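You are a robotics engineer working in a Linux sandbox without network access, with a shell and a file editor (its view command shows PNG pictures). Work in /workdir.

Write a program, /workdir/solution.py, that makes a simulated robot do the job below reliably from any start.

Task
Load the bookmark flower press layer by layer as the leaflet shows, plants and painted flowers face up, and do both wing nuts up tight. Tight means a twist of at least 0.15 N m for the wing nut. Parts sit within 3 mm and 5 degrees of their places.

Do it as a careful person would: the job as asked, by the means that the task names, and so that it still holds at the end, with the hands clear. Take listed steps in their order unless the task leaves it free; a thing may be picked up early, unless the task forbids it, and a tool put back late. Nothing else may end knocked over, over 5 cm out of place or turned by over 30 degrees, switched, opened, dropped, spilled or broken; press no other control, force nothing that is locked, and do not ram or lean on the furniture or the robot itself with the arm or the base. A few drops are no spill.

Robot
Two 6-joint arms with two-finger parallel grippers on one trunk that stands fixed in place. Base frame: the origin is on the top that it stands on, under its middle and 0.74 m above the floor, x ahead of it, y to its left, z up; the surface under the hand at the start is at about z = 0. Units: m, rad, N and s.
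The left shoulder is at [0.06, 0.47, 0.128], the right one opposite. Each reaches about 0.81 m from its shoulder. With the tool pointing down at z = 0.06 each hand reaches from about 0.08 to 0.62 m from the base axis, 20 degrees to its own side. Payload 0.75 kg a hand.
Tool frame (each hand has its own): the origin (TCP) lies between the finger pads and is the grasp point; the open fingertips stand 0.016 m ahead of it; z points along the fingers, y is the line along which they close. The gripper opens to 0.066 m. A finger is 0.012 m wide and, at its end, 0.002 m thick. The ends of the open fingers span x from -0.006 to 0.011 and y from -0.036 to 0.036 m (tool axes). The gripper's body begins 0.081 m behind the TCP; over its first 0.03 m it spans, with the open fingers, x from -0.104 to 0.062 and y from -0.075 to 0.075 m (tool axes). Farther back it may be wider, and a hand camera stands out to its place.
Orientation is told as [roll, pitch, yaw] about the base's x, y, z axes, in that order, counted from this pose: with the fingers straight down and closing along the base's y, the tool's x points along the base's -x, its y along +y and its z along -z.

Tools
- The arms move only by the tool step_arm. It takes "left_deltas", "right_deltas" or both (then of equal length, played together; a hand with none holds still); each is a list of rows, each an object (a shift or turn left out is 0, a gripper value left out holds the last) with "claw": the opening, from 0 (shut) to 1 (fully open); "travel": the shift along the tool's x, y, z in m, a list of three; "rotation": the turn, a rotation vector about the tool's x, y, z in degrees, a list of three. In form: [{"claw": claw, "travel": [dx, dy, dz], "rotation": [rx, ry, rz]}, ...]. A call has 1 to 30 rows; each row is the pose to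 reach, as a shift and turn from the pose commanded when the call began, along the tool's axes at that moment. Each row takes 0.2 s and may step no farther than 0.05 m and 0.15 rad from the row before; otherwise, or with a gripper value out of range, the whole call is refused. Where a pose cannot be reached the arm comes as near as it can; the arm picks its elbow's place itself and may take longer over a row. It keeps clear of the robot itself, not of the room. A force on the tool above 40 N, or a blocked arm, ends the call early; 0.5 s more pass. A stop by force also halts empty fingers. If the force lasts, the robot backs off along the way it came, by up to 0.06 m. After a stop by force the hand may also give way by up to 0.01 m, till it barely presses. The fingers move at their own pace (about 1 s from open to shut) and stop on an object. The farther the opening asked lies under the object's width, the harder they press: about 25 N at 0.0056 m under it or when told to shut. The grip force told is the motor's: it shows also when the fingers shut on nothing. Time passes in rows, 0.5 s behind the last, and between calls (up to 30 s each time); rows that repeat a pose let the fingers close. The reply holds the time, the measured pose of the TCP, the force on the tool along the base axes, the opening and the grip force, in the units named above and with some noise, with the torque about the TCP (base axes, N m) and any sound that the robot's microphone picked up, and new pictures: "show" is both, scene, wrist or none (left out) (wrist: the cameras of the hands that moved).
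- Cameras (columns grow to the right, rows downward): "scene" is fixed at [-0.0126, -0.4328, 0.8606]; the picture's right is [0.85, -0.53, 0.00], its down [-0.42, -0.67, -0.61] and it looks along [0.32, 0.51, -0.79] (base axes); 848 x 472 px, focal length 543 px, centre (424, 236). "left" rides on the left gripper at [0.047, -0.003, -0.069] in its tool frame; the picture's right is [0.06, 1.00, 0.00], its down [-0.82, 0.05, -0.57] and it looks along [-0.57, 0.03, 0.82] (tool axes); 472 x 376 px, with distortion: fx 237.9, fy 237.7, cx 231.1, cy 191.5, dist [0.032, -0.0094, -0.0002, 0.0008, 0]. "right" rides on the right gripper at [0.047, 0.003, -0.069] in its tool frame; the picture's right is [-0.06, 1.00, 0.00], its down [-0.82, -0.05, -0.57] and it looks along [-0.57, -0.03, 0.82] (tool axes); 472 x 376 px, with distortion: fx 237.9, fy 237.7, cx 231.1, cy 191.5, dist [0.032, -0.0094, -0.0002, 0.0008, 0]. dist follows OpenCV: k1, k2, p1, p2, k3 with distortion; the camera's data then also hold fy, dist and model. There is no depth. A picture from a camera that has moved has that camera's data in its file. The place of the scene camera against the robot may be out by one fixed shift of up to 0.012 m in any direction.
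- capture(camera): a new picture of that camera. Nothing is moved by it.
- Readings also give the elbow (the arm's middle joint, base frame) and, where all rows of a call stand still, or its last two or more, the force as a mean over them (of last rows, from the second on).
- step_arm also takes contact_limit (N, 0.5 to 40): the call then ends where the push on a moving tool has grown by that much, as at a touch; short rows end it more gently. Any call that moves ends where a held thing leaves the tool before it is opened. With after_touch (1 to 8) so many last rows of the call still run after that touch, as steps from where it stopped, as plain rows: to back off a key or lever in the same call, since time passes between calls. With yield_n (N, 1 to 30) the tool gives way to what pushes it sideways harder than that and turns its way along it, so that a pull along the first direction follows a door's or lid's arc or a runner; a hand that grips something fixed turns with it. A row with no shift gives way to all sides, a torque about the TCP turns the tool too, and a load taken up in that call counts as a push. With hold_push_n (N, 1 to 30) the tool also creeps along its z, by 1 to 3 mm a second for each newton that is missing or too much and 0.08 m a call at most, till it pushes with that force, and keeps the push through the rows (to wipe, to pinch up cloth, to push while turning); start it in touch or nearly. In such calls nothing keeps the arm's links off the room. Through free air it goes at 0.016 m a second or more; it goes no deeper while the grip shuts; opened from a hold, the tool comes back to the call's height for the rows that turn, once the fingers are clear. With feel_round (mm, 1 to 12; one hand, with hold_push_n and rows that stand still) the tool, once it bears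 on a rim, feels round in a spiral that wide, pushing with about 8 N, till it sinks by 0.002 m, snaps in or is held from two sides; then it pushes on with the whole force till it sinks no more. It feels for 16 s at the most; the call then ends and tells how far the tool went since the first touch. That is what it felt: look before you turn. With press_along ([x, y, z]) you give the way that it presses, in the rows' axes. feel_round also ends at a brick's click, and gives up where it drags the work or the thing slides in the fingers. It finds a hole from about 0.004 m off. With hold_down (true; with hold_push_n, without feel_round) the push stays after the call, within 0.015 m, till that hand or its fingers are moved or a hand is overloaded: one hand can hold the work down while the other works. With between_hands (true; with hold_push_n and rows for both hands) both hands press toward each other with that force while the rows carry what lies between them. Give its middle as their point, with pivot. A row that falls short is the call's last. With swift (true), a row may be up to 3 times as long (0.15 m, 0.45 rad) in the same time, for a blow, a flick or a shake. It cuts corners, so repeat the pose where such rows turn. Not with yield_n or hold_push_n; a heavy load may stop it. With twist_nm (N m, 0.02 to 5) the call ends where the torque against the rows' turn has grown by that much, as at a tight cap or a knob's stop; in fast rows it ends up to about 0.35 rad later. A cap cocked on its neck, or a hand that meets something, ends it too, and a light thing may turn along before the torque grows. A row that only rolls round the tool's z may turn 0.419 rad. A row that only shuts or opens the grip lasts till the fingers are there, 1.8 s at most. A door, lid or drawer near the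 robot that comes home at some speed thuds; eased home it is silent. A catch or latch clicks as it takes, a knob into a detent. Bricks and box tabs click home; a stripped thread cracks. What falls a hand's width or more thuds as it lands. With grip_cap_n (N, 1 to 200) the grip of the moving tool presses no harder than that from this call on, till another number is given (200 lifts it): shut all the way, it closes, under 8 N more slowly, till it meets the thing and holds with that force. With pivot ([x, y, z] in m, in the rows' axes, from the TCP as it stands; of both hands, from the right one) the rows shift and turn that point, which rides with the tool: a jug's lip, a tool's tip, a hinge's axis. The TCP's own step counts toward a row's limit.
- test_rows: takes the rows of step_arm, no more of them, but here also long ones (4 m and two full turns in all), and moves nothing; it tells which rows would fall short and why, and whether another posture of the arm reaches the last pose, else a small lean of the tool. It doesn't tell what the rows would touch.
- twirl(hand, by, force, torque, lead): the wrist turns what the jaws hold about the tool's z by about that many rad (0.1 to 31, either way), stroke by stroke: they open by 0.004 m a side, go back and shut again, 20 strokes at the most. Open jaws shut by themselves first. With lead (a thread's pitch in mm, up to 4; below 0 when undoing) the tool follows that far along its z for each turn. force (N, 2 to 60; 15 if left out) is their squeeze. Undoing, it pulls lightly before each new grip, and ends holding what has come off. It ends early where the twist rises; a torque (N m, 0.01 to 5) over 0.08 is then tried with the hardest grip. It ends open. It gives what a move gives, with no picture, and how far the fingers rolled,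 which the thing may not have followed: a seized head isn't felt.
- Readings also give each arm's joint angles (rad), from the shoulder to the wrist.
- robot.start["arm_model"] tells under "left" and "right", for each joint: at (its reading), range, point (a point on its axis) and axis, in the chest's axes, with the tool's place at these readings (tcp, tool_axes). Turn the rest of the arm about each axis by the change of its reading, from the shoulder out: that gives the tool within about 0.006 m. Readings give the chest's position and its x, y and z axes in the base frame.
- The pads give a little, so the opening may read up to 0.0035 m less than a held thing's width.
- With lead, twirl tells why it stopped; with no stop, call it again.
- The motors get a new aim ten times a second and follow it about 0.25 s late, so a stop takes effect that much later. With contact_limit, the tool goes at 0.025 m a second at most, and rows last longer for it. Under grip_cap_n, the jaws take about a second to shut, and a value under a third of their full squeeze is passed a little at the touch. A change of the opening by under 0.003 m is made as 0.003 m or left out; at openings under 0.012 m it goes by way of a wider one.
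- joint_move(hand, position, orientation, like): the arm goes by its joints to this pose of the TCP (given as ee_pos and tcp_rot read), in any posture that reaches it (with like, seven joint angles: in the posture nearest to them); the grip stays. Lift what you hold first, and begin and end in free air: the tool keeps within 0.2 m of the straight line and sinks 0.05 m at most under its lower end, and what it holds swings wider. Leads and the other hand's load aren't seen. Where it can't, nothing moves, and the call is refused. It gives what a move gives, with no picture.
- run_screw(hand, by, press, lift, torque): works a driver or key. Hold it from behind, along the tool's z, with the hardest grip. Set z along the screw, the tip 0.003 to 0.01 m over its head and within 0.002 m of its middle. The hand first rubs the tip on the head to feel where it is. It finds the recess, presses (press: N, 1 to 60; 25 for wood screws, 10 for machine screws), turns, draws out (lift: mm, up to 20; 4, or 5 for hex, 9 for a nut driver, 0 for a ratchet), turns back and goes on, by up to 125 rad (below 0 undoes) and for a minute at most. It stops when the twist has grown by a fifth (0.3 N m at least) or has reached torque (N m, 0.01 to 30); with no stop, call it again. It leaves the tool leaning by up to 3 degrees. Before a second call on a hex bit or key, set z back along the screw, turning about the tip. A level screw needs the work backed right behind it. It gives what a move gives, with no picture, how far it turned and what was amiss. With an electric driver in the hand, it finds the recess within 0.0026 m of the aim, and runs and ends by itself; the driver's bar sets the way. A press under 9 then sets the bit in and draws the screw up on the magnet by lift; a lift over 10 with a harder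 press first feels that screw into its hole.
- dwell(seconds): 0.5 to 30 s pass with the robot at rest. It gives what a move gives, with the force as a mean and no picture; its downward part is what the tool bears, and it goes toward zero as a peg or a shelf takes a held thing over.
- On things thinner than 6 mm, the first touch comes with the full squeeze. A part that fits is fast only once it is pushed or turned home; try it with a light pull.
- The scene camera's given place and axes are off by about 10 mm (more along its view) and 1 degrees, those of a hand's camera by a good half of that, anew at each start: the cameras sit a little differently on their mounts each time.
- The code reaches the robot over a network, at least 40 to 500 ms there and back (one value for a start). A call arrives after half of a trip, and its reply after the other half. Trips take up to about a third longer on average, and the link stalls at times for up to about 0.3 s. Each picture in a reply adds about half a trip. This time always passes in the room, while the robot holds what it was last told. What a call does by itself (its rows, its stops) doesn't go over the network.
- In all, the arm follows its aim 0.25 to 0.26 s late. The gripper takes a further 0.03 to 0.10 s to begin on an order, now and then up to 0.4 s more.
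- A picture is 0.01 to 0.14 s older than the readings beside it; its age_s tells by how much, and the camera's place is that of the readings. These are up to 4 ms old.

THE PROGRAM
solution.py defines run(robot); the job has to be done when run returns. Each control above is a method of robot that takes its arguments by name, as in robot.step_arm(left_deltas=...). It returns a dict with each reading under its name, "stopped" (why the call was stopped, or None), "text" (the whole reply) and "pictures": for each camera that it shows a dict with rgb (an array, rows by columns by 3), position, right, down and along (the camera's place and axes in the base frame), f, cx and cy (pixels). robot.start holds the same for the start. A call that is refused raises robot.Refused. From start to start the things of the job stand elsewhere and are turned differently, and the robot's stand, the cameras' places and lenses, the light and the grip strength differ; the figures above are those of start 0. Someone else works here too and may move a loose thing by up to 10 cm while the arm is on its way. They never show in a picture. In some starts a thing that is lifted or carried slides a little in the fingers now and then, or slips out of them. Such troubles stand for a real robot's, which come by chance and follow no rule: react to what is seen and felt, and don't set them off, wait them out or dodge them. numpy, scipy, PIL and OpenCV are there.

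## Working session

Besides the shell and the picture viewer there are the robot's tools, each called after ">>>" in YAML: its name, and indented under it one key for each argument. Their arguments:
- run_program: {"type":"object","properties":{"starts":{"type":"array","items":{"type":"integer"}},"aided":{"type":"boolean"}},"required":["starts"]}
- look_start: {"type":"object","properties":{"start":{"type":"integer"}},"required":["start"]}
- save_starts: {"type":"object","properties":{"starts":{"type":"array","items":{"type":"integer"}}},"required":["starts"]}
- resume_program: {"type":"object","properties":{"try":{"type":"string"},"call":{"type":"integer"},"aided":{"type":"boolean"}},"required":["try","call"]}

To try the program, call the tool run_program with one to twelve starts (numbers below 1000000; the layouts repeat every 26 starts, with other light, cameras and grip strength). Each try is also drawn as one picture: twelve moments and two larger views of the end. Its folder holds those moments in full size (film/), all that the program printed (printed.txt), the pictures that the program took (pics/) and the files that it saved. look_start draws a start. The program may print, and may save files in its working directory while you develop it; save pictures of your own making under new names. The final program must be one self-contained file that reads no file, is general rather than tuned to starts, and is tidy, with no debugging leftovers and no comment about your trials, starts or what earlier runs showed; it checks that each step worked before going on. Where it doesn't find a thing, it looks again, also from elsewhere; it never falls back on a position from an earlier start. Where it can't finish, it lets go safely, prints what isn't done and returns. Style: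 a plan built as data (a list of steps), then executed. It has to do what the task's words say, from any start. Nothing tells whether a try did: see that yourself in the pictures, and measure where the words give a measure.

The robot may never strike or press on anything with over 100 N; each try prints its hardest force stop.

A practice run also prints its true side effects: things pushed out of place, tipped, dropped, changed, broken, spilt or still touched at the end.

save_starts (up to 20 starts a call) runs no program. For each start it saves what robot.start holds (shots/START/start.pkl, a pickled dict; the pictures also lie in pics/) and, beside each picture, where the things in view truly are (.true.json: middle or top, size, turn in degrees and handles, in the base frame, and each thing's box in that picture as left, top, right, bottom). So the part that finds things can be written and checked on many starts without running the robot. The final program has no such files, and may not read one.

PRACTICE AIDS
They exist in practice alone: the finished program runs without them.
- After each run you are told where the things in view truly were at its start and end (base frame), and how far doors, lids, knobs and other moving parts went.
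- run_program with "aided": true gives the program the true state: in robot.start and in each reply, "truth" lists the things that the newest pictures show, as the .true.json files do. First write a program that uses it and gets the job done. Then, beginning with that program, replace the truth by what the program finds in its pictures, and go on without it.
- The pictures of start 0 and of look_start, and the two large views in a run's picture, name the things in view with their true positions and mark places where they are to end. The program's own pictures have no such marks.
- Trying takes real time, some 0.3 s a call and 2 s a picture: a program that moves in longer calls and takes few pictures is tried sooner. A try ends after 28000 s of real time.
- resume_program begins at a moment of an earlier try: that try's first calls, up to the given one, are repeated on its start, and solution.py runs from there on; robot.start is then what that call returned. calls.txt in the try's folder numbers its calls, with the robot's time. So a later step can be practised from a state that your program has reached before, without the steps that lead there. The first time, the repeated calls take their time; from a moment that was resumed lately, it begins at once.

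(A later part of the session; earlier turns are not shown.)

```bash
cd /workdir && cat src/m_job.py
```

```text
# ---------------------------------------------------------------- the workplace

class Grasp:
    """A way to take a part: by which arm, with the tool where, and how wide the fingers open and close.

    Without a width, the part may come to sit in the fingers anyhow. Grounded fingertips touch what it lies on.
    """

    def __init__(self, arm, tool, part_pose, width, opening, cost=0.0, grounded=False):
        self.arm, self.tool, self.width, self.opening = arm, tool, width, opening
        self.cost, self.grounded = cost, grounded
        self.held = inverse(tool) @ part_pose

    @property
    def holds(self):
        return abs(self.arm.gap - self.width + 0.001) < 0.0035 if self.width else self.arm.gap > 0.0015


class Bench:
    """What is known of the things on the table, and looking for them."""

    FIRST_LOOKS = [((0.24, 0.27, 0.22), -0.3), ((0.3, 0.24, 0.25), -0.4), ((0.24, 0.33, 0.2), -0.15)]
    SEARCH_LOOKS = [((-0.04, 0.13, 0.17), -1.57, -0.1), ((-0.13, 0.27, 0.22), 0.0, -0.3),
                    ((-0.19, 0.12, 0.2), -1.57, -0.35), ((-0.17, 0.1, 0.2), 0.0, -0.3),
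                    ((-0.01, 0.33, 0.2), -1.57, -0.2), ((0.05, 0.12, 0.2), -1.57, -0.3),
                    ((-0.17, 0.3, 0.2), -1.57, -0.3), ((-0.02, 0.24, 0.22), 0.0, -0.3)]

    def __init__(self, robot):
        self.rig = Rig(robot)
        self.arms = list(self.rig.arms.values())
        self.parts = []
        self.press = None
        self.stack = []
        self.washers = set()
        self.nuts = {}
        self.busy = set()
        self.carried = self.brought = None
        self.missed = []
        self.retrying = False

    @property
    def stack_top(self):
        return BASE_TOP + sum(SHAPES[kind].height for kind in self.stack)

    @property
    def top_layer(self):
        return self.stack[-1] if self.stack else 'base'

    def bolt(self, end):
        """The tip of the bolt at the left (1) or right (-1) end of the press."""
        return apply(self.press, [end * HOLE_SPAN / 2, 0, BOLT_TOP - BASE_TOP])

    def own_arm(self, end):
        return next(arm for arm in self.arms if arm.side == end)

    def calibrate(self):
        for arm in sorted(self.arms, key=lambda a: -a.side * a.told[1, 3]):
            for (x, y, z), lean in self.FIRST_LOOKS:
                arm.reset_to(tool_at((x, y * arm.side, z), 0.0, lean))
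                reply = self.rig.call('capture', camera=arm.hand)
                if arm.calibrate(reply):
                    self.note(arm.look(reply))
                    break
            else:
                raise Trouble(f'the {arm.hand} camera does not make out the mat')

    # ------------------------------------------------------------ sharing the space

    def rest(self, arm):
        arm.over_to(tool_at((-0.08, 0.36 * arm.side, 0.19), 0.0), look=False)
        self.busy.discard(arm)

    def use(self, arm):
        """Sends the other arm out of the way."""
        for other in self.arms:
            if other is not arm and (other in self.busy or abs(other.pose[1, 3]) < 0.33):
                self.rest(other)
        self.busy.add(arm)

    def press_block(self):
        """The base with what lies on it, but for the last two millimetres, which things on it may reach down to."""
        return Block(self.press, (*-BASE.half, -BASE_TOP), (*BASE.half, self.stack_top - BASE_TOP - 0.002))

    def over_press(self, points, margin):
        return (np.abs(apply(inverse(self.press), points)[..., :2]) < BASE.half + margin).all(-1)

    def headroom(self, points):
        """How far the points stay over the table, the mat and the press."""
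        floor = np.where(on_mat(points, 0.002), MAT_TOP, 0.0)
        if self.press is not None:
            floor[self.over_press(points, 0.001)] = self.stack_top
        return float((points[:, 2] - floor).min())

    def blocks(self, arm, without=None):
        """The things to keep clear of."""
        blocks = [LEAFLET, Block(arm.place, (-0.047, -0.047, 0), (0.047, 0.047, 0.06)),
                  Block(arm.place, (-0.022, -0.022, 0), (0.022, 0.022, 1.0))]
        if self.press is not None and without != 'press':
            blocks.append(self.press_block())
            for end in (-1, 1):
                top = np.array([0.017, 0.017, 0.015] if end in self.nuts else [0.004, 0.004, 0.001])
                blocks.append(Block(frame(None, self.bolt(end)), (*-top[:2], -BOLT_TOP), top))
        return blocks + [Block(part.pose, *part.shape.box) for part in self.parts if part is not without]

    def clearance(self, arm, tool, gap, without=None):
        points = arm.hull(tool, gap)
        return min(block.distance(points) for block in self.blocks(arm, without))

    def strain(self, arm, tool, gap, without=None):
        """What it costs to have the tool at a pose: nothing in easy reach and in the clear, endless if impossible."""
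        slack = arm.slack(tool)
        if slack < 0.08:
            return np.inf
        room = min(self.clearance(arm, tool, gap, without), apply(tool, BODY)[:, 2].min() - RAIL_TOP)
        return 3 * max(0.0, 0.4 - slack) + 150 * max(0.0, 0.005 - room) if room > 0.001 else np.inf

    def misgivings(self, tool):
        """What it costs to try a grasp like one that has missed."""
        return sum(1.0 for pose in self.missed if (np.abs(difference(tool, pose)) < [0.008] * 3 + [0.15] * 3).all())

    # ------------------------------------------------------------ keeping track of things

    def loose(self, part):
        """Whether a sighting is of a loose part, not of the leaflet, the press or something on its bolts."""
        place, eye = part.pose[:3, 3], part.view.pose[:3, 3]
        if LEAFLET.distance(place[None]) < 0.005 or np.linalg.norm(place - eye) > 0.42:
            return False
        if self.press is None:
            return True
        sight = np.linspace(2 * place - eye, eye, 400)
        if part.shape in (WASHER, NUT):
            taken = self.washers if part.shape is WASHER else self.nuts
            seats = [np.r_[self.bolt(end)[:2], self.stack_top + 0.004] for end in taken]
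        else:
            square = abs(wrap(yaw_of(part.pose) - yaw_of(self.press), np.pi)) < 0.1 and place[2] < BOLT_TOP - 0.002
            seats = [np.r_[self.press[:2, 3], self.stack_top]] * int(square)
        if any(np.linalg.norm(sight - seat, axis=1).min() < 0.009 for seat in seats):
            return False
        return self.press_block().distance(np.linspace(part.middle, eye, 60)) > 0

    def without_nuts(self, view):
        """The picture with the nuts that are on their bolts blotted out."""
        view = view.copy()
        for nut in self.nuts.values():
            NUT.hide(view, nut.pose, 5)
        return view

    def note(self, view, kind=None):
        """Takes in the parts that a picture shows, in place of what was known of those spots."""
        view = self.without_nuts(view)
        finders = {'washer': [find_leaning_washers if self.retrying else find_washers], 'wing nut': [find_nuts]}.get(kind, [find_slabs, find_washers])
        seen = [part for finder in finders for part in finder(view, (MAT_TOP + RAIL_TOP) / 2)]
        if self.press is None:
            self.press = next(find_presses(view, self.top_layer, self.stack_top), None)
        elif self.retrying:
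            seen += [part for finder in finders for part in finder(view, BOARD_TOP)
                     if self.over_press(part.middle, 0.02) and all(np.linalg.norm(part.middle - other.middle) > 0.01 for other in seen)]
        seen = [part for part in seen if self.loose(part)]
        self.parts = seen + [old for old in self.parts if self.loose(old) and
                             all(np.linalg.norm((old.middle - new.middle)[:2]) > 0.015 for new in seen)]
        trace('noted', [(p.kind, np.round(p.pose[:3, 3] * 1e3).tolist()) for p in seen])
        return seen

    def search(self, found, what):
        """Looks round with both hands till found() holds."""
        for (x, y, z), heading, lean in self.SEARCH_LOOKS:
            for arm in sorted(self.arms, key=lambda a: a not in self.busy):
                target = tool_at((x, y * arm.side, z), heading * arm.side, lean)
                if found():
                    return
                if arm.slack(target) > 0.1 and self.clearance(arm, target, FULL_GAP) > 0.01:
                    self.use(arm)
                    self.note(arm.over_to(target, claw=FULL_GAP), what)
        if not found():
            raise Trouble(f'no {what} is to be seen')

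    def known(self, kind):
        self.search(lambda: any(part.kind == kind for part in self.parts), kind)
        return [part for part in self.parts if part.kind == kind]

    def find_press(self):
        self.search(lambda: self.press is not None, 'press')

    def see_press(self, view):
        """Measures the press anew by its top layer and its bolts; tells whether it was made out."""
        view = self.without_nuts(view)
        shape = THREADED_BOARD if self.washers else SHAPES[self.top_layer]
        known = shifted(self.press, [0, 0, self.stack_top - BASE_TOP])
        top, top_share, _ = fit_outline([view], shape, known, ON_MAT * [0.5, 0.5, 1, 1, 1, 0.4], (8, 4, 2))
        if top_share < 0.6:
            wider = fit_outline([view], shape, known, ON_MAT, (24, 16, 8, 4, 2))
            top, top_share = max((top, top_share), wider[:2], key=lambda fit: fit[1])
        guess = flat_frame(*top[:2, 3], BASE_TOP, yaw_of(top))
        stayed = np.abs(apply(guess, BASE.holes) - apply(self.press, BASE.holes)).max() < 0.003
        starts = [(guess, (3, 2, 1.5, 1.5)), (guess, (7, 5, 3, 2, 1.5, 1.5))] + [(self.press, (3, 2, 1.5, 1.5))] * int(stayed)
        fits = [fit_outline([view], Bolts(self.stack_top, self.washers), start, ON_MAT * [0.12, 0.12, 1, 1, 1, 0.12], reaches)
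                for start, reaches in starts]
        press, share, _ = max(fits, key=lambda fit: fit[1])
        trace('press', top[:2, 3] * 1e3, '%.2f' % top_share, press[:2, 3] * 1e3, '%.2f %.2f' % (np.degrees(yaw_of(press)), share), ['%.2f' % fit[1] for fit in fits])
        if top_share < 0.4 or (share < 0.4 and not stayed and not self.nuts):
            return False
        self.press = press if share >= 0.4 else guess if self.nuts else self.press
        for end, nut in self.nuts.items():
            nut.pose = frame(nut.pose[:3, :3], np.r_[self.bolt(end)[:2], nut.pose[2, 3]])
        return True

    def look_at_press(self, end=0):
        """A picture of the press from nearby, in which it is made out; searches where it has gone."""
        for attempt in range(6):
            self.find_press()
            sides = [end] if end else [-1, 1]
            looks = [(arm, tool_at(self.press[:3, 3] * [1, 1, 0] + [0, 0.045 * side, 0.14 + 0.01 * attempt],
                                   -side * heading, -0.15))
                     for side in sides for arm in self.arms for heading in ((1.57, 0.8), (0.8, 0.0))[attempt % 2]]
            arm, tool = min(looks, key=lambda look: self.strain(*look, FULL_GAP) + 0.1 * (look[0] not in self.busy))
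            self.use(arm)
            view = arm.over_to(tool, claw=FULL_GAP)
            if self.see_press(view):
                return view
            if attempt % 2:
                self.press = None
                self.note(view)
        raise Trouble('the press is not to be made out')

    def take_stock(self, kind, end):
        """After a mishap: forgets where the loose parts lay, and gives a new picture of the press."""
        self.parts = []
        view = self.look_at_press(end)
        self.note(view, kind)
        return view


# ---------------------------------------------------------------- layers and washers

class Loader(Bench):
    """Puts the flat parts over the bolts."""

    GRIP = {STRIP: 12, BOARD: 25, WASHER: 25}
    ENTRY = 0.005

    def seat(self, arm, shape, end, bottom):
        """The pose of a flat part over the bolts, with its underside at this height."""
        if shape is not WASHER:
            return shifted(self.press, [0, 0, bottom + shape.height - BASE_TOP]) @ flat_frame(0, 0, 0, (arm.side > 0) * np.pi)
        return flat_frame(*self.bolt(end)[:2], bottom + shape.height, -arm.side * np.pi / 4)

    def grasps(self, part, end):
        """The ways to take a flat part that let an arm both fetch it and put it over the bolts."""
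        shape = part.shape
        if shape is WASHER and part.pose[2, 2] < 0.96:
            x, y, z = part.pose[:3, 2]
            uphill = flat_frame(*part.pose[:3, 3], np.arctan2(-y, -x)) @ frame(turn([0, -np.arccos(z), 0]))
            ways = [(uphill, 0.0025, 0.0), (uphill @ flat_frame(0, 0, 0, np.pi), -0.0025, 0.0)]
            depth, opening = 0.003, 0.028
        elif shape is WASHER:
            level = frame(turn(np.cross([0, 0, 1.0], part.pose[:3, 2])), part.pose[:3, 3])
            ways = [(level @ flat_frame(0, 0, 0, yaw), 0.0, 0.1 * abs(yaw)) for yaw in np.radians([0, 30, -30, 60, -60, 90, -90])]
            depth, opening = 0.005, 0.03
        else:
            offsets = (0.062, 0.075, 0.03) if shape is STRIP else (0.045, 0.062, 0.03, 0.08)
            ways = [(part.pose @ flat_frame(0, 0, 0, yaw), offset, 0.15 * rank)
                    for yaw in (0, np.pi) for rank, offset in enumerate(offsets)]
            depth, opening = 0.009, FULL_GAP
        view = part.view.copy()
        shape.hide(view, part.pose, 2)
        for (pose, offset, cost), lean, arm in itertools.product(ways, (0.0, 0.2, 0.35), self.arms):
            tool = pose @ tool_at((-offset, 0, -depth), 0.0, lean) @ frame(None, (-0.003, 0, -TIP))
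            tips = apply(tool, finger_points(opening, [0]))
            lift = max(0.0, 0.0008 - self.headroom(tips))
            tool = shifted(tool, [0, 0, lift])
            grasp = Grasp(arm, tool, pose, 2 * shape.half[1], opening, grounded=lift > 0.002)
            low, high = (self.seat(arm, shape, end, z) @ inverse(grasp.held) for z in (self.stack_top, 0.1))
            swing = abs(wrap(yaw_of(low) - yaw_of(tool)))
            cost += lean + 0.1 * (arm not in self.busy) + max(0.0, swing - 1.2) + self.misgivings(tool)
            if not self.over_press(pose[:3, 3], 0.0):
                spots = apply(tool, finger_points(opening + 0.002, [0]))[:, :2]
                cost += 1 + 4 * sum(cluttered(view, np.insert(spots, 2, z, 1)) for z in (pose[2, 3] - 0.003, RAIL_TOP))
            yield cost, grasp, (tool, shifted(tool, [0, 0, 0.08]), low, high)

    def best_grasp(self, part, options):
        """The cheapest of the options whose poses are in easy reach and clear of other things."""
        best = None
        for cost, grasp, poses in sorted(options, key=lambda option: option[0]):
            if best is not None and cost >= best.cost:
                break
            slack = 1.0
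            for pose in poses:
                slack = min(slack, grasp.arm.slack(pose)) if slack > 0.08 else slack
            room = self.clearance(grasp.arm, grasp.tool, grasp.opening, part) if slack > 0.08 else 0.0
            grasp.cost = cost + 3 * max(0.0, 0.4 - slack) + 150 * max(0.0, 0.005 - room)
            if room > 0.001 and (best is None or grasp.cost < best.cost):
                best = grasp
        return best

    def go_over(self, kind, end):
        """Brings a hand over a part of this kind, checks that it is still there, and gives the grasp for it."""
        for _ in range(8):
            choices = [(self.best_grasp(part, self.grasps(part, end)), part) for part in self.known(kind)]
            choices = [choice for choice in choices if choice[0] is not None]
            if not choices:
                raise Trouble(f'the {kind} lies where no hand can take it')
            grasp, part = min(choices, key=lambda c: c[0].cost - end * c[1].pose[1, 3])
            arm = grasp.arm
            self.use(arm)
            self.parts.remove(part)
            view = arm.over_to(shifted(grasp.tool, [0, 0, 0.08]), claw=grasp.opening)
            seen = [new for new in self.note(view, kind)
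                    if new.kind == kind and np.linalg.norm((new.pose - part.pose)[:3, 3]) < 0.012]
            if seen and seen[0].pose[2, 2] < 0.96:
                seen[0].pose, _ = fit_leaning([part.view, view], part.shape, seen[0].pose)
            grasp = seen and self.best_grasp(seen[0], [o for o in self.grasps(seen[0], end) if o[1].arm is arm])
            if not grasp:
                continue
            pose = grasp.tool @ grasp.held
            closer = arm.over_to(shifted(grasp.tool, [0, 0, 0.024]))
            found, _ = fit_leaning([view, closer], part.shape, pose)
            if angle_between(found[:3, 2], pose[:3, 2]) > 0.2:
                seen[0].pose = found
            elif fit_outline([closer], part.shape, found, ON_MAT, (5, 2))[1] > 0.5:
                if part.shape is WASHER:
                    found = frame(turn(np.cross(pose[:3, 2], found[:3, 2])) @ pose[:3, :3], found[:3, 3])
                pose = found
                grasp.tool = pose @ inverse(grasp.held)
                trace('grasp', kind, arm.hand, pose[:3, 3] * 1e3, np.degrees(yaw_of(pose)), 'held', grasp.held[:3, 3] * 1e3, 'cost %.2f' % grasp.cost)
                self.parts.remove(seen[0])
                return grasp
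        raise Trouble(f'the {kind} is not where it was seen')

    def close_on(self, grasp, force):
        """Lowers the open fingers round a part and shuts them."""
        arm, pose = grasp.arm, grasp.tool @ grasp.held
        tips = finger_points(grasp.opening, [0])[[1, 7]]
        self.missed.append(grasp.tool)
        arm.settle(shifted(grasp.tool, [0, 0, 0.02]), tips, (0.0015, 0.004, 0.04))
        arm.go(shifted(grasp.tool, [0, 0, 0.001]), pace=0.006)
        for tries, limit in ((0, 0.006), (6, 0.0025)):
            arm.settle(grasp.tool, tips, (0.001, 0.0008, 0.04), tries=tries)
            if (apply(arm.pose, tips) - apply(grasp.tool, tips))[:, 2].mean() > limit:
                raise Trouble('the fingers do not get down round the part')
        if grasp.grounded:
            arm.bear_down(0.028)
        arm.grip(0.0, grip_cap_n=force)
        trace('gripped', arm.gap, 'off', difference(arm.pose, grasp.tool) * 1e3)
        grasp.held = inverse(arm.pose) @ pose
        if not grasp.holds:
            raise Trouble('the fingers did not close on the part')
        self.missed.pop()

    def see_held(self, grasp, shape, view):
        """Measures anew how a part sits in the fingers, since it may have slid."""
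        if not grasp.holds:
            raise Trouble('the part has slipped out of the fingers')
        held, share = fit_held(view, shape, grasp.held)
        trace('held', difference(held, grasp.held) * 1e3, '%.2f' % share)
        if share < 0.5:
            if grasp.width:
                raise Trouble('the part in the fingers is not to be made out')
            return 0.0
        moved = np.abs(apply(held, shape.holes) - apply(grasp.held, shape.holes)).max()
        grasp.held = held
        return moved

    def thread(self, grasp, shape, end):
        """Lowers a held part till the bolts are in its holes."""
        arm = grasp.arm

        def tool(bottom):
            return self.seat(arm, shape, end, bottom) @ inverse(grasp.held)

        for _ in range(6):
            if shape is WASHER and abs(grasp.held[0, 2]) > 0.55:
                raise Trouble('the washer has tipped in the fingers')
            aside = [0, 0, 0.03] if shape is WASHER else [-0.06, 0, 0.012]
            view = arm.over_to(shifted(tool(BOLT_TOP + 0.01), aside))
            self.see_held(grasp, shape, view)
            shape.hide(view, view.tool @ grasp.held)
            if not self.see_press(view):
                raise Trouble('the press is not where it was')
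            arm.go(shifted(tool(BOLT_TOP + 0.01), [0, 0, aside[2]]))
            self.see_held(grasp, shape, arm.go_and_look(tool(BOLT_TOP + 0.007), pace=0.008))
            for _ in range(3):
                mouths = apply(grasp.held, shape.mouths())
                arm.settle(tool(BOLT_TOP - 0.001), mouths, (0.0005, 0.0015, 0.035), above=0.005)
                if self.see_held(grasp, shape, arm.look()) < 0.0006:
                    break
            arm.dip(mouths, BOLT_TOP - self.ENTRY, 1 if shape is WASHER else 3)
            self.see_held(grasp, shape, arm.look())
            errors = apply(arm.pose @ grasp.held, shape.mouths()) - apply(tool(BOLT_TOP) @ grasp.held, shape.mouths())
            trace('entry', errors.ravel() * 1e3, 'pitch %.2f' % grasp.held[0, 2], arm.force)
            if errors[:, 2].max() < -0.0018 and np.linalg.norm(errors[:, :2], axis=1).max() < 0.0045:
                return
            arm.rise(arm.pose[2, 3] + 0.012, pace=0.004)
        raise Trouble('the holes do not go over the bolts')

    def lower(self, grasp, shape):
        """Slides a layer down the bolts till the fingers all but touch the stack."""
        arm = grasp.arm
        entered = self.seat(arm, shape, 0, BOLT_TOP) @ inverse(grasp.held)
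        lowest = min(apply(entered, finger_points(grasp.width, [0]))[:, 2].min(), BOLT_TOP)
        final = shifted(entered, [0, 0, self.stack_top + 0.0015 - lowest])
        way = arm.pose[2, 3] - final[2, 3]
        for left in np.linspace(way, 0, int(np.ceil(way / 0.013)) + 1)[1:]:
            arm.go(shifted(final, [0, 0, left]), pace=0.003)
            trace('lower', difference(arm.pose, final) * 1e3, arm.force)

    def push_home(self, end, heading):
        """Strokes down, with a fingertip on each side of the bolt, a washer that hangs on it; gives a new picture."""
        arm = self.own_arm(end)

        def tool(height):
            return tool_at((*self.bolt(end)[:2], height), heading) @ frame(None, (-0.003, 0, -TIP))

        self.use(arm)
        arm.over_to(tool(BOLT_TOP + 0.015), claw=0.013)
        arm.settle(tool(BOLT_TOP + 0.012), limits=(0.001, 0.003, 0.05), tries=8)
        arm.go(tool(self.stack_top + WASHER.height + 0.001), pace=0.002)
        trace('pushed home', difference(arm.pose, tool(self.stack_top + WASHER.height)) * 1e3, arm.force)
        arm.grip(0.032)
        return arm.go_and_look(tool(TRAVEL_HEIGHT - TIP), pace=0.015)

    def put_back(self, grasp):
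        """Lays a held part down where it was taken from."""
        grasp.arm.over_to(shifted(grasp.tool, [0, 0, 0.02]), look=False)
        grasp.arm.go(shifted(grasp.tool, [0, 0, 0.001]), pace=0.004)

    def lies_in_place(self, view, kind, end):
        """Whether a picture shows the part flat on the stack, round the bolts."""
        shape = SHAPES[kind]
        wanted = self.seat(self.arms[0], shape, end, self.stack_top)
        pose, share, _ = fit_outline([view], shape, wanted, ON_MAT * [0.1, 0.1, 1, 1, 1, 0.1], (4, 3, 2, 1.5))
        errors = apply(pose, shape.holes) - apply(wanted, shape.holes)
        trace('in place?', errors.ravel() * 1e3, '%.2f' % share, shape is WASHER or (slab_kind(view, pose), is_grained(view, pose)))
        if np.abs(errors).max() > 0.0035:
            return False
        if shape is WASHER:
            return share > 0.5
        return share > 0.35 and slab_kind(view, pose) == kind and not (kind == 'card' and is_grained(view, pose))

    def count_in(self, view, kind, end):
        """Counts a part as done if it lies in its place, a washer also after some help; tells whether it does."""
        headings = [np.pi / 4, -np.pi / 4] if kind == 'washer' else []
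        while not self.lies_in_place(view, kind, end):
            if not headings or any(part.kind == kind and self.over_press(part.middle, 0.0) for part in self.note(view, kind)):
                return False
            view = self.push_home(end, headings.pop())
        if kind == 'washer':
            self.washers.add(end)
        else:
            self.stack.append(kind)
        self.see_press(view)
        return True

    def lay(self, kind, end):
        """Puts a layer over both bolts, or a washer over the bolt at this end."""
        if self.retrying and self.count_in(self.take_stock(kind, end), kind, end):
            return
        shape = SHAPES[kind]
        self.find_press()
        grasp = self.go_over(kind, end)
        arm = grasp.arm
        self.close_on(grasp, self.GRIP[shape])
        self.carried = grasp
        self.see_held(grasp, shape, arm.go_and_look(shifted(arm.pose, [0, 0, 0.025]), pace=0.008))
        self.thread(grasp, shape, end)
        self.carried = None
        if shape is not WASHER:
            self.lower(grasp, shape)
        arm.grip(grasp.opening)
        view = arm.go_and_look(shifted(arm.pose, [0, 0, TRAVEL_HEIGHT - arm.pose[2, 3]]), pace=0.015)
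        if not self.count_in(view, kind, end):
            raise Trouble(f'the {kind} does not lie in its place')
```

```bash
cd /workdir && cat src/g_room.py src/h_arm.py
```

```text
# ---------------------------------------------------------------- keeping clear

def box_points(low, high, step):
    """Points over the faces of a box."""
    axes = [np.linspace(a, b, int(np.ceil((b - a) / step)) + 1) for a, b in zip(low, high)]
    points = np.stack(np.meshgrid(*axes), -1).reshape(-1, 3)
    return points[(np.isclose(points, low) | np.isclose(points, high)).any(1)]


BODY = np.vstack([box_points((-0.036, -0.075, -0.111), (0.036, 0.075, -0.081), 0.02),
                  box_points((0.035, -0.016, -0.095), (0.064, 0.016, -0.06), 0.02),
                  box_points((-0.118, -0.026, -0.16), (-0.04, 0.026, -0.1), 0.02),
                  box_points((-0.04, -0.04, -0.24), (0.04, 0.04, -0.111), 0.03)])


def finger_points(gap, depths=(0, 0.004, 0.008, 0.014, 0.021, 0.03, 0.04, 0.05, 0.065, 0.08)):
    """Points over both fingers at these distances from their ends, in the tool's frame."""
    return np.array([(x, side * (gap / 2 + y), TIP - depth) for depth in depths for side in (-1, 1)
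                     for x in np.linspace(max(-0.002 - 0.35 * depth, -0.022), min(0.0085 + 0.19 * depth, 0.022), 3)
                     for y in (0, min(0.002 + 0.49 * depth, 0.025))])


class Block:
    """A box to keep clear of."""

    def __init__(self, pose, low, high):
        self.back = inverse(pose @ frame(None, (np.array(low) + high) / 2))
        self.half = (np.array(high) - low) / 2

    def distance(self, points):
        beyond = np.abs(apply(self.back, points)) - self.half
        return float((np.linalg.norm(np.maximum(beyond, 0), axis=1) + np.minimum(beyond.max(1), 0)).min())


def on_mat(points, margin=0.0):
    return (np.abs(points[:, :2]) < MAT_HALF + margin).all(1)


def cluttered(view, points):
    """The share of the points at which the picture shows something other than bare mat or table."""
    pixels = view.project(points)
    colours = sample(cv2.medianBlur(view.rgb, 5), pixels)
    taken = ~materials(colours)['ground'] & (colours.max(1) > 45) & (blueness(colours) < 0.12)
    return float((taken & view.clear(pixels)).mean())


LEAFLET = Block(frame(turn([0, np.radians(20), 0]), (MAT_HALF[0] + 0.002, 0, 0)), (0, -0.23, 0), (0.1, 0.23, 0.3))


# ---------------------------------------------------------------- the arms

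class Trouble(Exception):
    """A step did not work out; the message says how."""


TRAVEL_HEIGHT = 0.108


def tool_at(origin, heading, lean=0.0):
    """A tool pose with the fingers down and its camera looking toward heading; lean tips the fingers that way."""
    return frame(turn([0, 0, heading]) @ turn([0, -lean, 0]) @ TOOL_DOWN, origin)


class Arm:
    """One arm, moved in the mat's frame.

    Every picture of the grid refines a filter over the arm's place against the mat, the offsets of its
    joints and the seat of its camera, so that the readings give the true pose between pictures.
    """

    DRAG = np.array([0.003, 0.012, 0.005, 0.002, 0.003, 0.004])
    SCATTER = np.array([0.001, 0.002, 0.0015, 0.0025, 0.003, 0.002])
    SAG = np.array([0.0, -0.017, -0.007, 0.0, 0.0, 0.0])

    def __init__(self, rig, hand):
        start = rig.robot.start
        self.rig, self.hand = rig, hand
        self.side = 1 if hand == 'left' else -1
        self.chain = Chain(start['arm_model'][hand], frame(np.array(start['chest axes']).T, start['chest position']))
        self.place = np.eye(4)
        self.offsets = np.zeros(6)
        self.mount = None
        self.cover = None
        self.tint = np.ones(3)
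        self.sag = self.SAG.copy()
        self.adrift = False
        self.read(start)
        pose, _, axes = self.chain.links(self.joints)
        self.clockwise = np.sign(axes[5] @ pose[:3, 2])
        self.aim = self.joints + self.sag
        self.looked_from = self.joints

    def read(self, reply):
        self.told = frame(Rotation.from_euler('xyz', reply[self.hand + '_tcp_rot']).as_matrix() @ TOOL_DOWN,
                          reply[self.hand + '_ee_pos'])
        rough = np.array(reply[self.hand + '_joint angles'])[Chain.JOINTS]
        fine = self.chain.solve(self.told, rough)
        self.joints = fine if fine is not None and np.abs(fine - rough).max() < 0.012 else rough
        self.gap = reply[self.hand + '_finger_gap']
        self.force = np.array(reply[self.hand + '_contact_force'])
        self.twist = -float(self.told[:3, 2] @ reply[self.hand + '_torque'])

    def pose_at(self, joints):
        return self.place @ self.chain.forward(joints + self.offsets)

    @property
    def pose(self):
        return self.pose_at(self.joints)

    def joints_for(self, target, near=None):
        """The readings at which the tool truly is at target; None where it can't be."""
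        local = inverse(self.place) @ target
        if near is None:
            out = local[:2, 3] - self.chain.points[0, :2]
            swing = np.arctan2(out[1], out[0]) * self.chain.axes[0, 2]
            near = np.array([swing, 0.2, 1.5, 0.0, 1.4, 0.0])
        joints = self.chain.solve(local, near + self.offsets)
        return None if joints is None else joints - self.offsets

    def slack(self, target):
        """How far (rad) the joints stay from their ends and from a stretched elbow at target."""
        joints = self.joints_for(target)
        if joints is None:
            return -1.0
        joints[5] = wrap(joints[5])
        room = np.minimum(joints - self.chain.limits[:, 0], self.chain.limits[:, 1] - joints)
        return float(min(room.min(), joints[2] - 0.35, joints[4] - 0.25, 1.9 - abs(joints[3])))

    def hull(self, target, gap):
        """Points over the fingers, the gripper and the forearm with the tool at target."""
        points = apply(target, np.vstack([finger_points(gap), BODY]))
        joints = self.joints_for(target)
        if joints is None:
            return points
        elbow, wrist = apply(self.place, self.chain.links(joints + self.offsets)[1][[2, 4]])
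        forearm = np.linspace(elbow, wrist, 10)[:, None] + 0.035 * np.vstack([np.eye(3), -np.eye(3)])
        return np.vstack([points, forearm.reshape(-1, 3)])

    # ------------------------------------------------------------ seeing

    def picture(self, reply=None):
        if reply is None:
            reply = self.rig.call('capture', camera=self.hand)
        return View(reply['pictures'][self.hand], self.tint)

    def calibrate(self, reply):
        """Seats the camera by the fingertips and the arm by the mat; tells whether both were made out."""
        self.tint = colour_cast(reply['pictures'][self.hand])
        view = self.picture(reply)
        mount, mount_cover, share = fit_mount([(view, self.gap)], inverse(self.told) @ view.told)
        if share < 0.7:
            return False
        hide_fingers(view, mount, self.gap)
        camera = Grid(view).first_fix(self.told @ mount)
        if camera is None:
            return False
        place = camera @ inverse(self.told @ mount)
        self.mount = mount
        self.place = flat_frame(0, 0, 0, yaw_of(place))
        self.place[:2, 3] = camera[:2, 3] - (self.place @ self.told @ mount)[:2, 3]
        self.cover = np.diag(np.square([0.03, 0.03, 0.002, 0.005, 0.005, 0.06,
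                                        0.025, 0.015, 0.015, 0.035, 0.03, 0.05] + [0.0] * 6))
        self.cover[12:, 12:] = mount_cover
        self._absorb(camera, np.diag(np.square([0.002] * 3 + [0.005] * 3)))
        return True

    def _changed(self, change):
        return nudged(self.place, change[:6]), self.offsets + change[6:12], nudged(self.mount, change[12:])

    def _camera(self):
        """Where the filter puts the camera, and how that depends on the filter's state."""
        camera = self.pose @ self.mount
        columns = []
        for change in 1e-5 * np.eye(18):
            place, offsets, mount = self._changed(change)
            columns.append(difference(place @ self.chain.forward(self.joints + offsets) @ mount, camera) / 1e-5)
        return camera, np.array(columns).T

    def _absorb(self, seen, noise):
        cover = self.cover
        change = np.zeros(18)
        for _ in range(3):
            camera, slope = self._camera()
            gain = cover @ slope.T @ np.linalg.inv(slope @ cover @ slope.T + noise)
            step = gain @ (difference(seen, camera) + slope @ change) - change
            self.place, self.offsets, self.mount = self._changed(step)
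            change += step
        self.cover = (np.eye(18) - gain @ slope) @ cover

    def look(self, reply=None):
        """A new picture, with the camera's true pose."""
        view = self.picture(reply)
        hide_fingers(view, self.mount, self.gap)
        drift = 0.0004 + 0.001 * min(np.abs(self.joints - self.looked_from).max(), 1.0)
        self.looked_from = self.joints
        self.cover[6:12, 6:12] += drift ** 2 * np.eye(6)
        guess, slope = self._camera()
        doubt = slope @ self.cover @ slope.T
        seen, cover, count = Grid(view).locate(guess, 2 * np.sqrt(np.diag(doubt)) + ([0.003] * 3 + [0.012] * 3))
        noise = 0.5 * cover + np.diag(np.square([0.0001] * 3 + [0.0005] * 3))
        surprise = difference(seen, guess)
        odd = surprise @ np.linalg.solve(doubt + noise, surprise)
        view.on_grid = count >= 150 and np.linalg.norm(surprise[:3]) < 0.022
        if view.on_grid:
            if odd > 30:
                self.cover[6:12, 6:12] += drift ** 2 * min(odd / 6, 100) * np.eye(6)
            self._absorb(seen, noise)
        view.pose = self.pose @ self.mount
        view.tool = self.pose
        trace('look', self.hand, 'n', count, 'surprise', surprise * 1e3, 'odd %.0f' % odd, 'tool', view.tool[:3, 3] * 1e3, view=view)
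        return view

    # ------------------------------------------------------------ moving

    def spaced(self, aims):
        """The aims, with more put between those that lie too far apart for one row."""
        rows = [self.aim]
        for aim in aims:
            step = difference(self.chain.forward(aim), self.chain.forward(rows[-1]))
            most = 0.415 if np.array_equal(aim[:5], rows[-1][:5]) else 0.145
            count = int(max(np.linalg.norm(step[:3]) / 0.048, np.linalg.norm(step[3:]) / most)) + 1
            rows += list(np.linspace(rows[-1], aim, count + 1)[1:])
        return rows[1:]

    def send(self, aims, claw=None, claw_from=0, show=False, **options):
        """Plays rows of joint aims; raises Trouble where the arm is stopped or falls short."""
        aims, reply = self.spaced(aims), None
        for first in range(0, len(aims), 30):
            origin = inverse(self.chain.forward(self.aim))
            rows = []
            for number, aim in enumerate(aims[first:first + 30], first):
                step = origin @ self.chain.forward(aim)
                rows.append({'travel': step[:3, 3].tolist(), 'rotation': np.degrees(turn_of(step)).tolist()})
                if claw is not None and number >= claw_from:
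                    rows[-1]['claw'] = float(np.clip(claw / FULL_GAP, 0.0, 1.0))
            last = first + 30 >= len(aims)
            reply = self.rig.call('step_arm', show='wrist' if show and last else 'none',
                                  **{self.hand + '_deltas': rows}, **options)
            self.aim = aims[first:first + 30][-1]
            trace_joints(self, rows)
            short = [reply[key] for key in reply if 'out of reach' in key]
            if reply['stopped'] or short:
                for arm in self.rig.arms.values() if reply['stopped'] else [self]:
                    arm.aim, arm.adrift = arm.joints.copy(), True
                raise Trouble(f"the {self.hand} arm stopped: {reply['stopped'] or short[0]}")
        return reply

    def path(self, targets, pace):
        """Readings along straight lines through the targets, a row apart."""
        joints, pose, rows = self.joints, self.pose, []
        for target in targets:
            goal = self.joints_for(target)
            if goal is not None:
                goal[5] = wrap(goal[5])
            if goal is None or abs(goal[5]) > self.chain.limits[5, 1] - 0.02:
                raise Trouble(f'the {self.hand} arm cannot reach {np.round(target[:3, 3], 3)}')
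            swept = [self.pose_at(joints + (goal - joints) * k / 8) for k in range(9)]
            turned = max(np.linalg.norm(difference(a, b)[3:]) for a, b in zip(swept, swept[1:])) * 8
            count = int(np.ceil(max(np.linalg.norm(target[:3, 3] - pose[:3, 3]) / pace, turned / 0.115, 1)))
            for share in np.arange(1, count + 1) / count:
                between = joints + (goal - joints) * share
                on_line = frame(self.pose_at(between)[:3, :3], pose[:3, 3] + (target - pose)[:3, 3] * share)
                exact = self.joints_for(on_line, between)
                rows.append(between if exact is None else exact)
            joints, pose = goal, target
        return rows

    def follow(self, rows, hold=1, **options):
        """Leads the joints through these readings, with their friction made up for."""
        before, aims = self.joints, []
        reached, way = before, np.zeros(6)
        for joints in rows:
            moving = np.abs(joints - reached) > 0.5 * self.SCATTER
            way = np.where(moving, np.sign(joints - reached), way)
            reached = np.where(moving, joints, reached)
            aims.append(reached + self.sag + way * self.DRAG)
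        reply = self.send(aims + aims[-1:] * hold, **options)
        self.learn_sag(way, (self.joints - before) * way > 2 * self.SCATTER, 0.4)
        return reply

    def learn_sag(self, way, slid, rate):
        """Joints that have just slid show how far off their aim they balance."""
        self.sag += rate * slid * np.clip(self.aim - self.joints - way * self.DRAG - self.sag, -0.01, 0.01)

    def go(self, *targets, pace=0.035, **options):
        return self.follow(self.path(targets, pace), **options)

    def rise(self, height, **options):
        """Lifts the tool straight up till its point is at this height."""
        if self.pose[2, 3] < height - 0.004:
            return self.go(shifted(self.pose, [0, 0, height - self.pose[2, 3]]), **options)

    def over_to(self, target, look=True, **options):
        """Goes to a pose by way of free air, and looks there."""
        if self.adrift:
            self.rise(TRAVEL_HEIGHT + 0.01, pace=0.015)
            self.reset_to(self.chain.forward(self.joints + self.SAG))
        height = max(TRAVEL_HEIGHT, min(target[2, 3], self.pose[2, 3]))
        stops = [shifted(pose, [0, 0, height - pose[2, 3]]) for pose in (self.pose, target) if pose[2, 3] < height - 0.004]
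        if np.linalg.norm((target - self.pose)[:2, 3]) < 0.015 and np.linalg.norm(difference(target, self.pose)[3:]) < 0.2:
            stops = []
        return (self.go_and_look if look else self.go)(*stops, target, **options)

    def go_and_look(self, *targets, **options):
        return self.look(self.go(*targets, show=True, hold=2, **options))

    def grip(self, gap, **options):
        """Sets the fingers, with the joints aimed where they balance."""
        return self.send([self.joints + self.sag] * 3, claw=gap, claw_from=1, **options)

    @property
    def roll(self):
        """The last joint's angle, counted clockwise as seen from behind the tool."""
        return self.clockwise * self.joints[5]

    def roll_to(self, roll, pace, hold=2, **options):
        """Turns the last joint alone; the fingers, if they are to be set, go first."""
        goal = np.r_[self.aim[:5], self.clockwise * roll]
        rows = np.linspace(self.aim, goal, int(np.ceil(abs(goal[5] - self.aim[5]) / pace)) + 1)
        return self.send(list(rows[0 if 'claw' in options else 1:]) + [goal] * hold, **options)

    def swivel(self, angle, about, pace, **options):
        """Turns the tool clockwise round an axis that lies this far along its x."""
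        axis, aims = self.pose @ frame(None, (about, 0, 0)), []
        for step in np.linspace(0, angle, int(np.ceil(abs(angle) / pace)) + 1)[1:]:
            near = self.joints + np.r_[np.zeros(5), self.clockwise * step]
            joints = self.joints_for(axis @ flat_frame(0, 0, 0, step) @ frame(None, (-about, 0, 0)), near)
            aims.append(self.aim + (near if joints is None else joints) - self.joints)
        return self.send(aims + aims[-1:], **options)

    def bear_down(self, lead):
        """Aims the joints where they balance, but the shoulder this far (rad) beyond, to press lightly."""
        self.send([self.joints + self.sag + [0, lead, 0, 0, 0, 0]])

    def sunk(self, joints, points, height):
        """The joints with the shoulder alone turned till the points are at this mean height."""
        joints = joints.copy()
        for _ in range(2):
            here, lower = (apply(self.pose_at(joints + [0, step, 0, 0, 0, 0]), points)[:, 2].mean() for step in (0, 1e-3))
            joints[1] += 1e-3 * (height - here) / (lower - here)
        return joints

    def misfit(self, joints, target, points, limits, above):
        """The errors of points riding with the tool, and of its lean and height, each over its limit."""
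        wanted = apply(target, points)
        height = apply(self.pose_at(joints), points)[:, 2].mean() - wanted[:, 2].mean()
        if above:
            joints = self.sunk(joints, points, wanted[:, 2].mean())
        pose = self.pose_at(joints)
        errors = (apply(pose, points) - wanted) / [limits[0], limits[0], limits[1]]
        return errors, np.r_[difference(pose, target)[3:] / limits[2], (height - above) / (0.55 * above) if above else 0]

    def dip(self, points, height, tries=3):
        """Lowers the points to a height by the shoulder alone, so that no other joint can slip them aside."""
        for extra in 0.001 * np.arange(tries):
            start = self.joints
            goal = self.sunk(start, points, height - extra)
            self.follow([start + (goal - start) * share for share in (0.25, 0.5, 0.75, 1.0)])
            if apply(self.pose, points)[:, 2].mean() < height + 0.0008:
                return

    def settle(self, target, points=((0, 0, TIP),), limits=(0.0006, 0.0015, 0.03), above=0.0, tries=24):
        """Nudges the sticky joints till the points are within the limits (sideways, in height, lean).

        With above, the tool stays about that far over the target, placed so that a dip will bring it there.
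        """
        boost, asked = np.zeros(6), np.zeros(6)
        for attempt in range(tries + 1):
            errors, lean = self.misfit(self.joints, target, points, limits, above)
            worst = max(np.linalg.norm(errors[:, :2], axis=1).max(), np.abs(errors[:, 2]).max(), np.abs(lean).max())
            near = worst <= 1.0 + 0.07 * max(0, attempt - 6)
            if near or attempt == tries:
                trace('settle', attempt, 'worst %.2f' % worst)
                return near
            error = np.r_[errors.ravel(), lean]
            slope = np.array([np.concatenate(self.misfit(self.joints + step, target, points, limits, above), None)
                              - error for step in 1e-5 * np.eye(6)]).T / 1e-5
            best, change = np.inf, None
            for chosen in map(np.array, itertools.product((False, True), repeat=6)):
                if chosen.any():
                    step = np.linalg.lstsq(slope[:, chosen], -error, rcond=None)[0]
                    cost = np.sum((error + slope[:, chosen] @ step) ** 2)
                    cost += np.sum((slope * self.SCATTER)[:, chosen] ** 2)
                    if cost < best:
                        best, change = cost, np.zeros(6)
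                        change[chosen] = step
            way, before = np.sign(change), self.joints
            boost = np.where(way == asked, np.minimum(boost, 0.012), 0.0)
            aim = before + change + self.sag + way * (self.DRAG + boost)
            self.send([(self.aim + aim) / 2, aim])
            moved = (self.joints - before) * way
            boost = np.where(moved < 0.4 * np.abs(change), boost + 0.8 * self.SCATTER + 0.3 * np.abs(change), 0.0)
            asked = way
            self.learn_sag(way, moved > self.SCATTER, 0.3)

    def reset_to(self, told):
        """Goes by the joints to a pose as the readings give it, after which the aim is known exactly."""
        angles = Rotation.from_matrix(told[:3, :3] @ TOOL_DOWN).as_euler('xyz')
        like = self.chain.solve(told, self.joints)
        self.adrift = False
        self.rig.call('joint_move', hand=self.hand, position=told[:3, 3].tolist(), orientation=angles.tolist(),
                      like=np.insert(self.joints if like is None else like, 2, 0.0).tolist())
        aim, self.sag = self.chain.solve(told, self.joints), self.SAG.copy()
        self.aim = self.joints + self.sag if aim is None else aim


class Rig:
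    """The robot with both its arms."""

    def __init__(self, robot):
        self.robot = robot
        self.arms = {hand: Arm(self, hand) for hand in ('left', 'right')}

    def call(self, control, **arguments):
        try:
            reply = getattr(self.robot, control)(**arguments)
        except self.robot.Refused as refusal:
            raise Trouble(f'{control} was refused: {refusal}') from refusal
        for arm in self.arms.values():
            if arm.hand + '_ee_pos' in reply:
                arm.read(reply)
        record(control, arguments, reply)
        return reply
```

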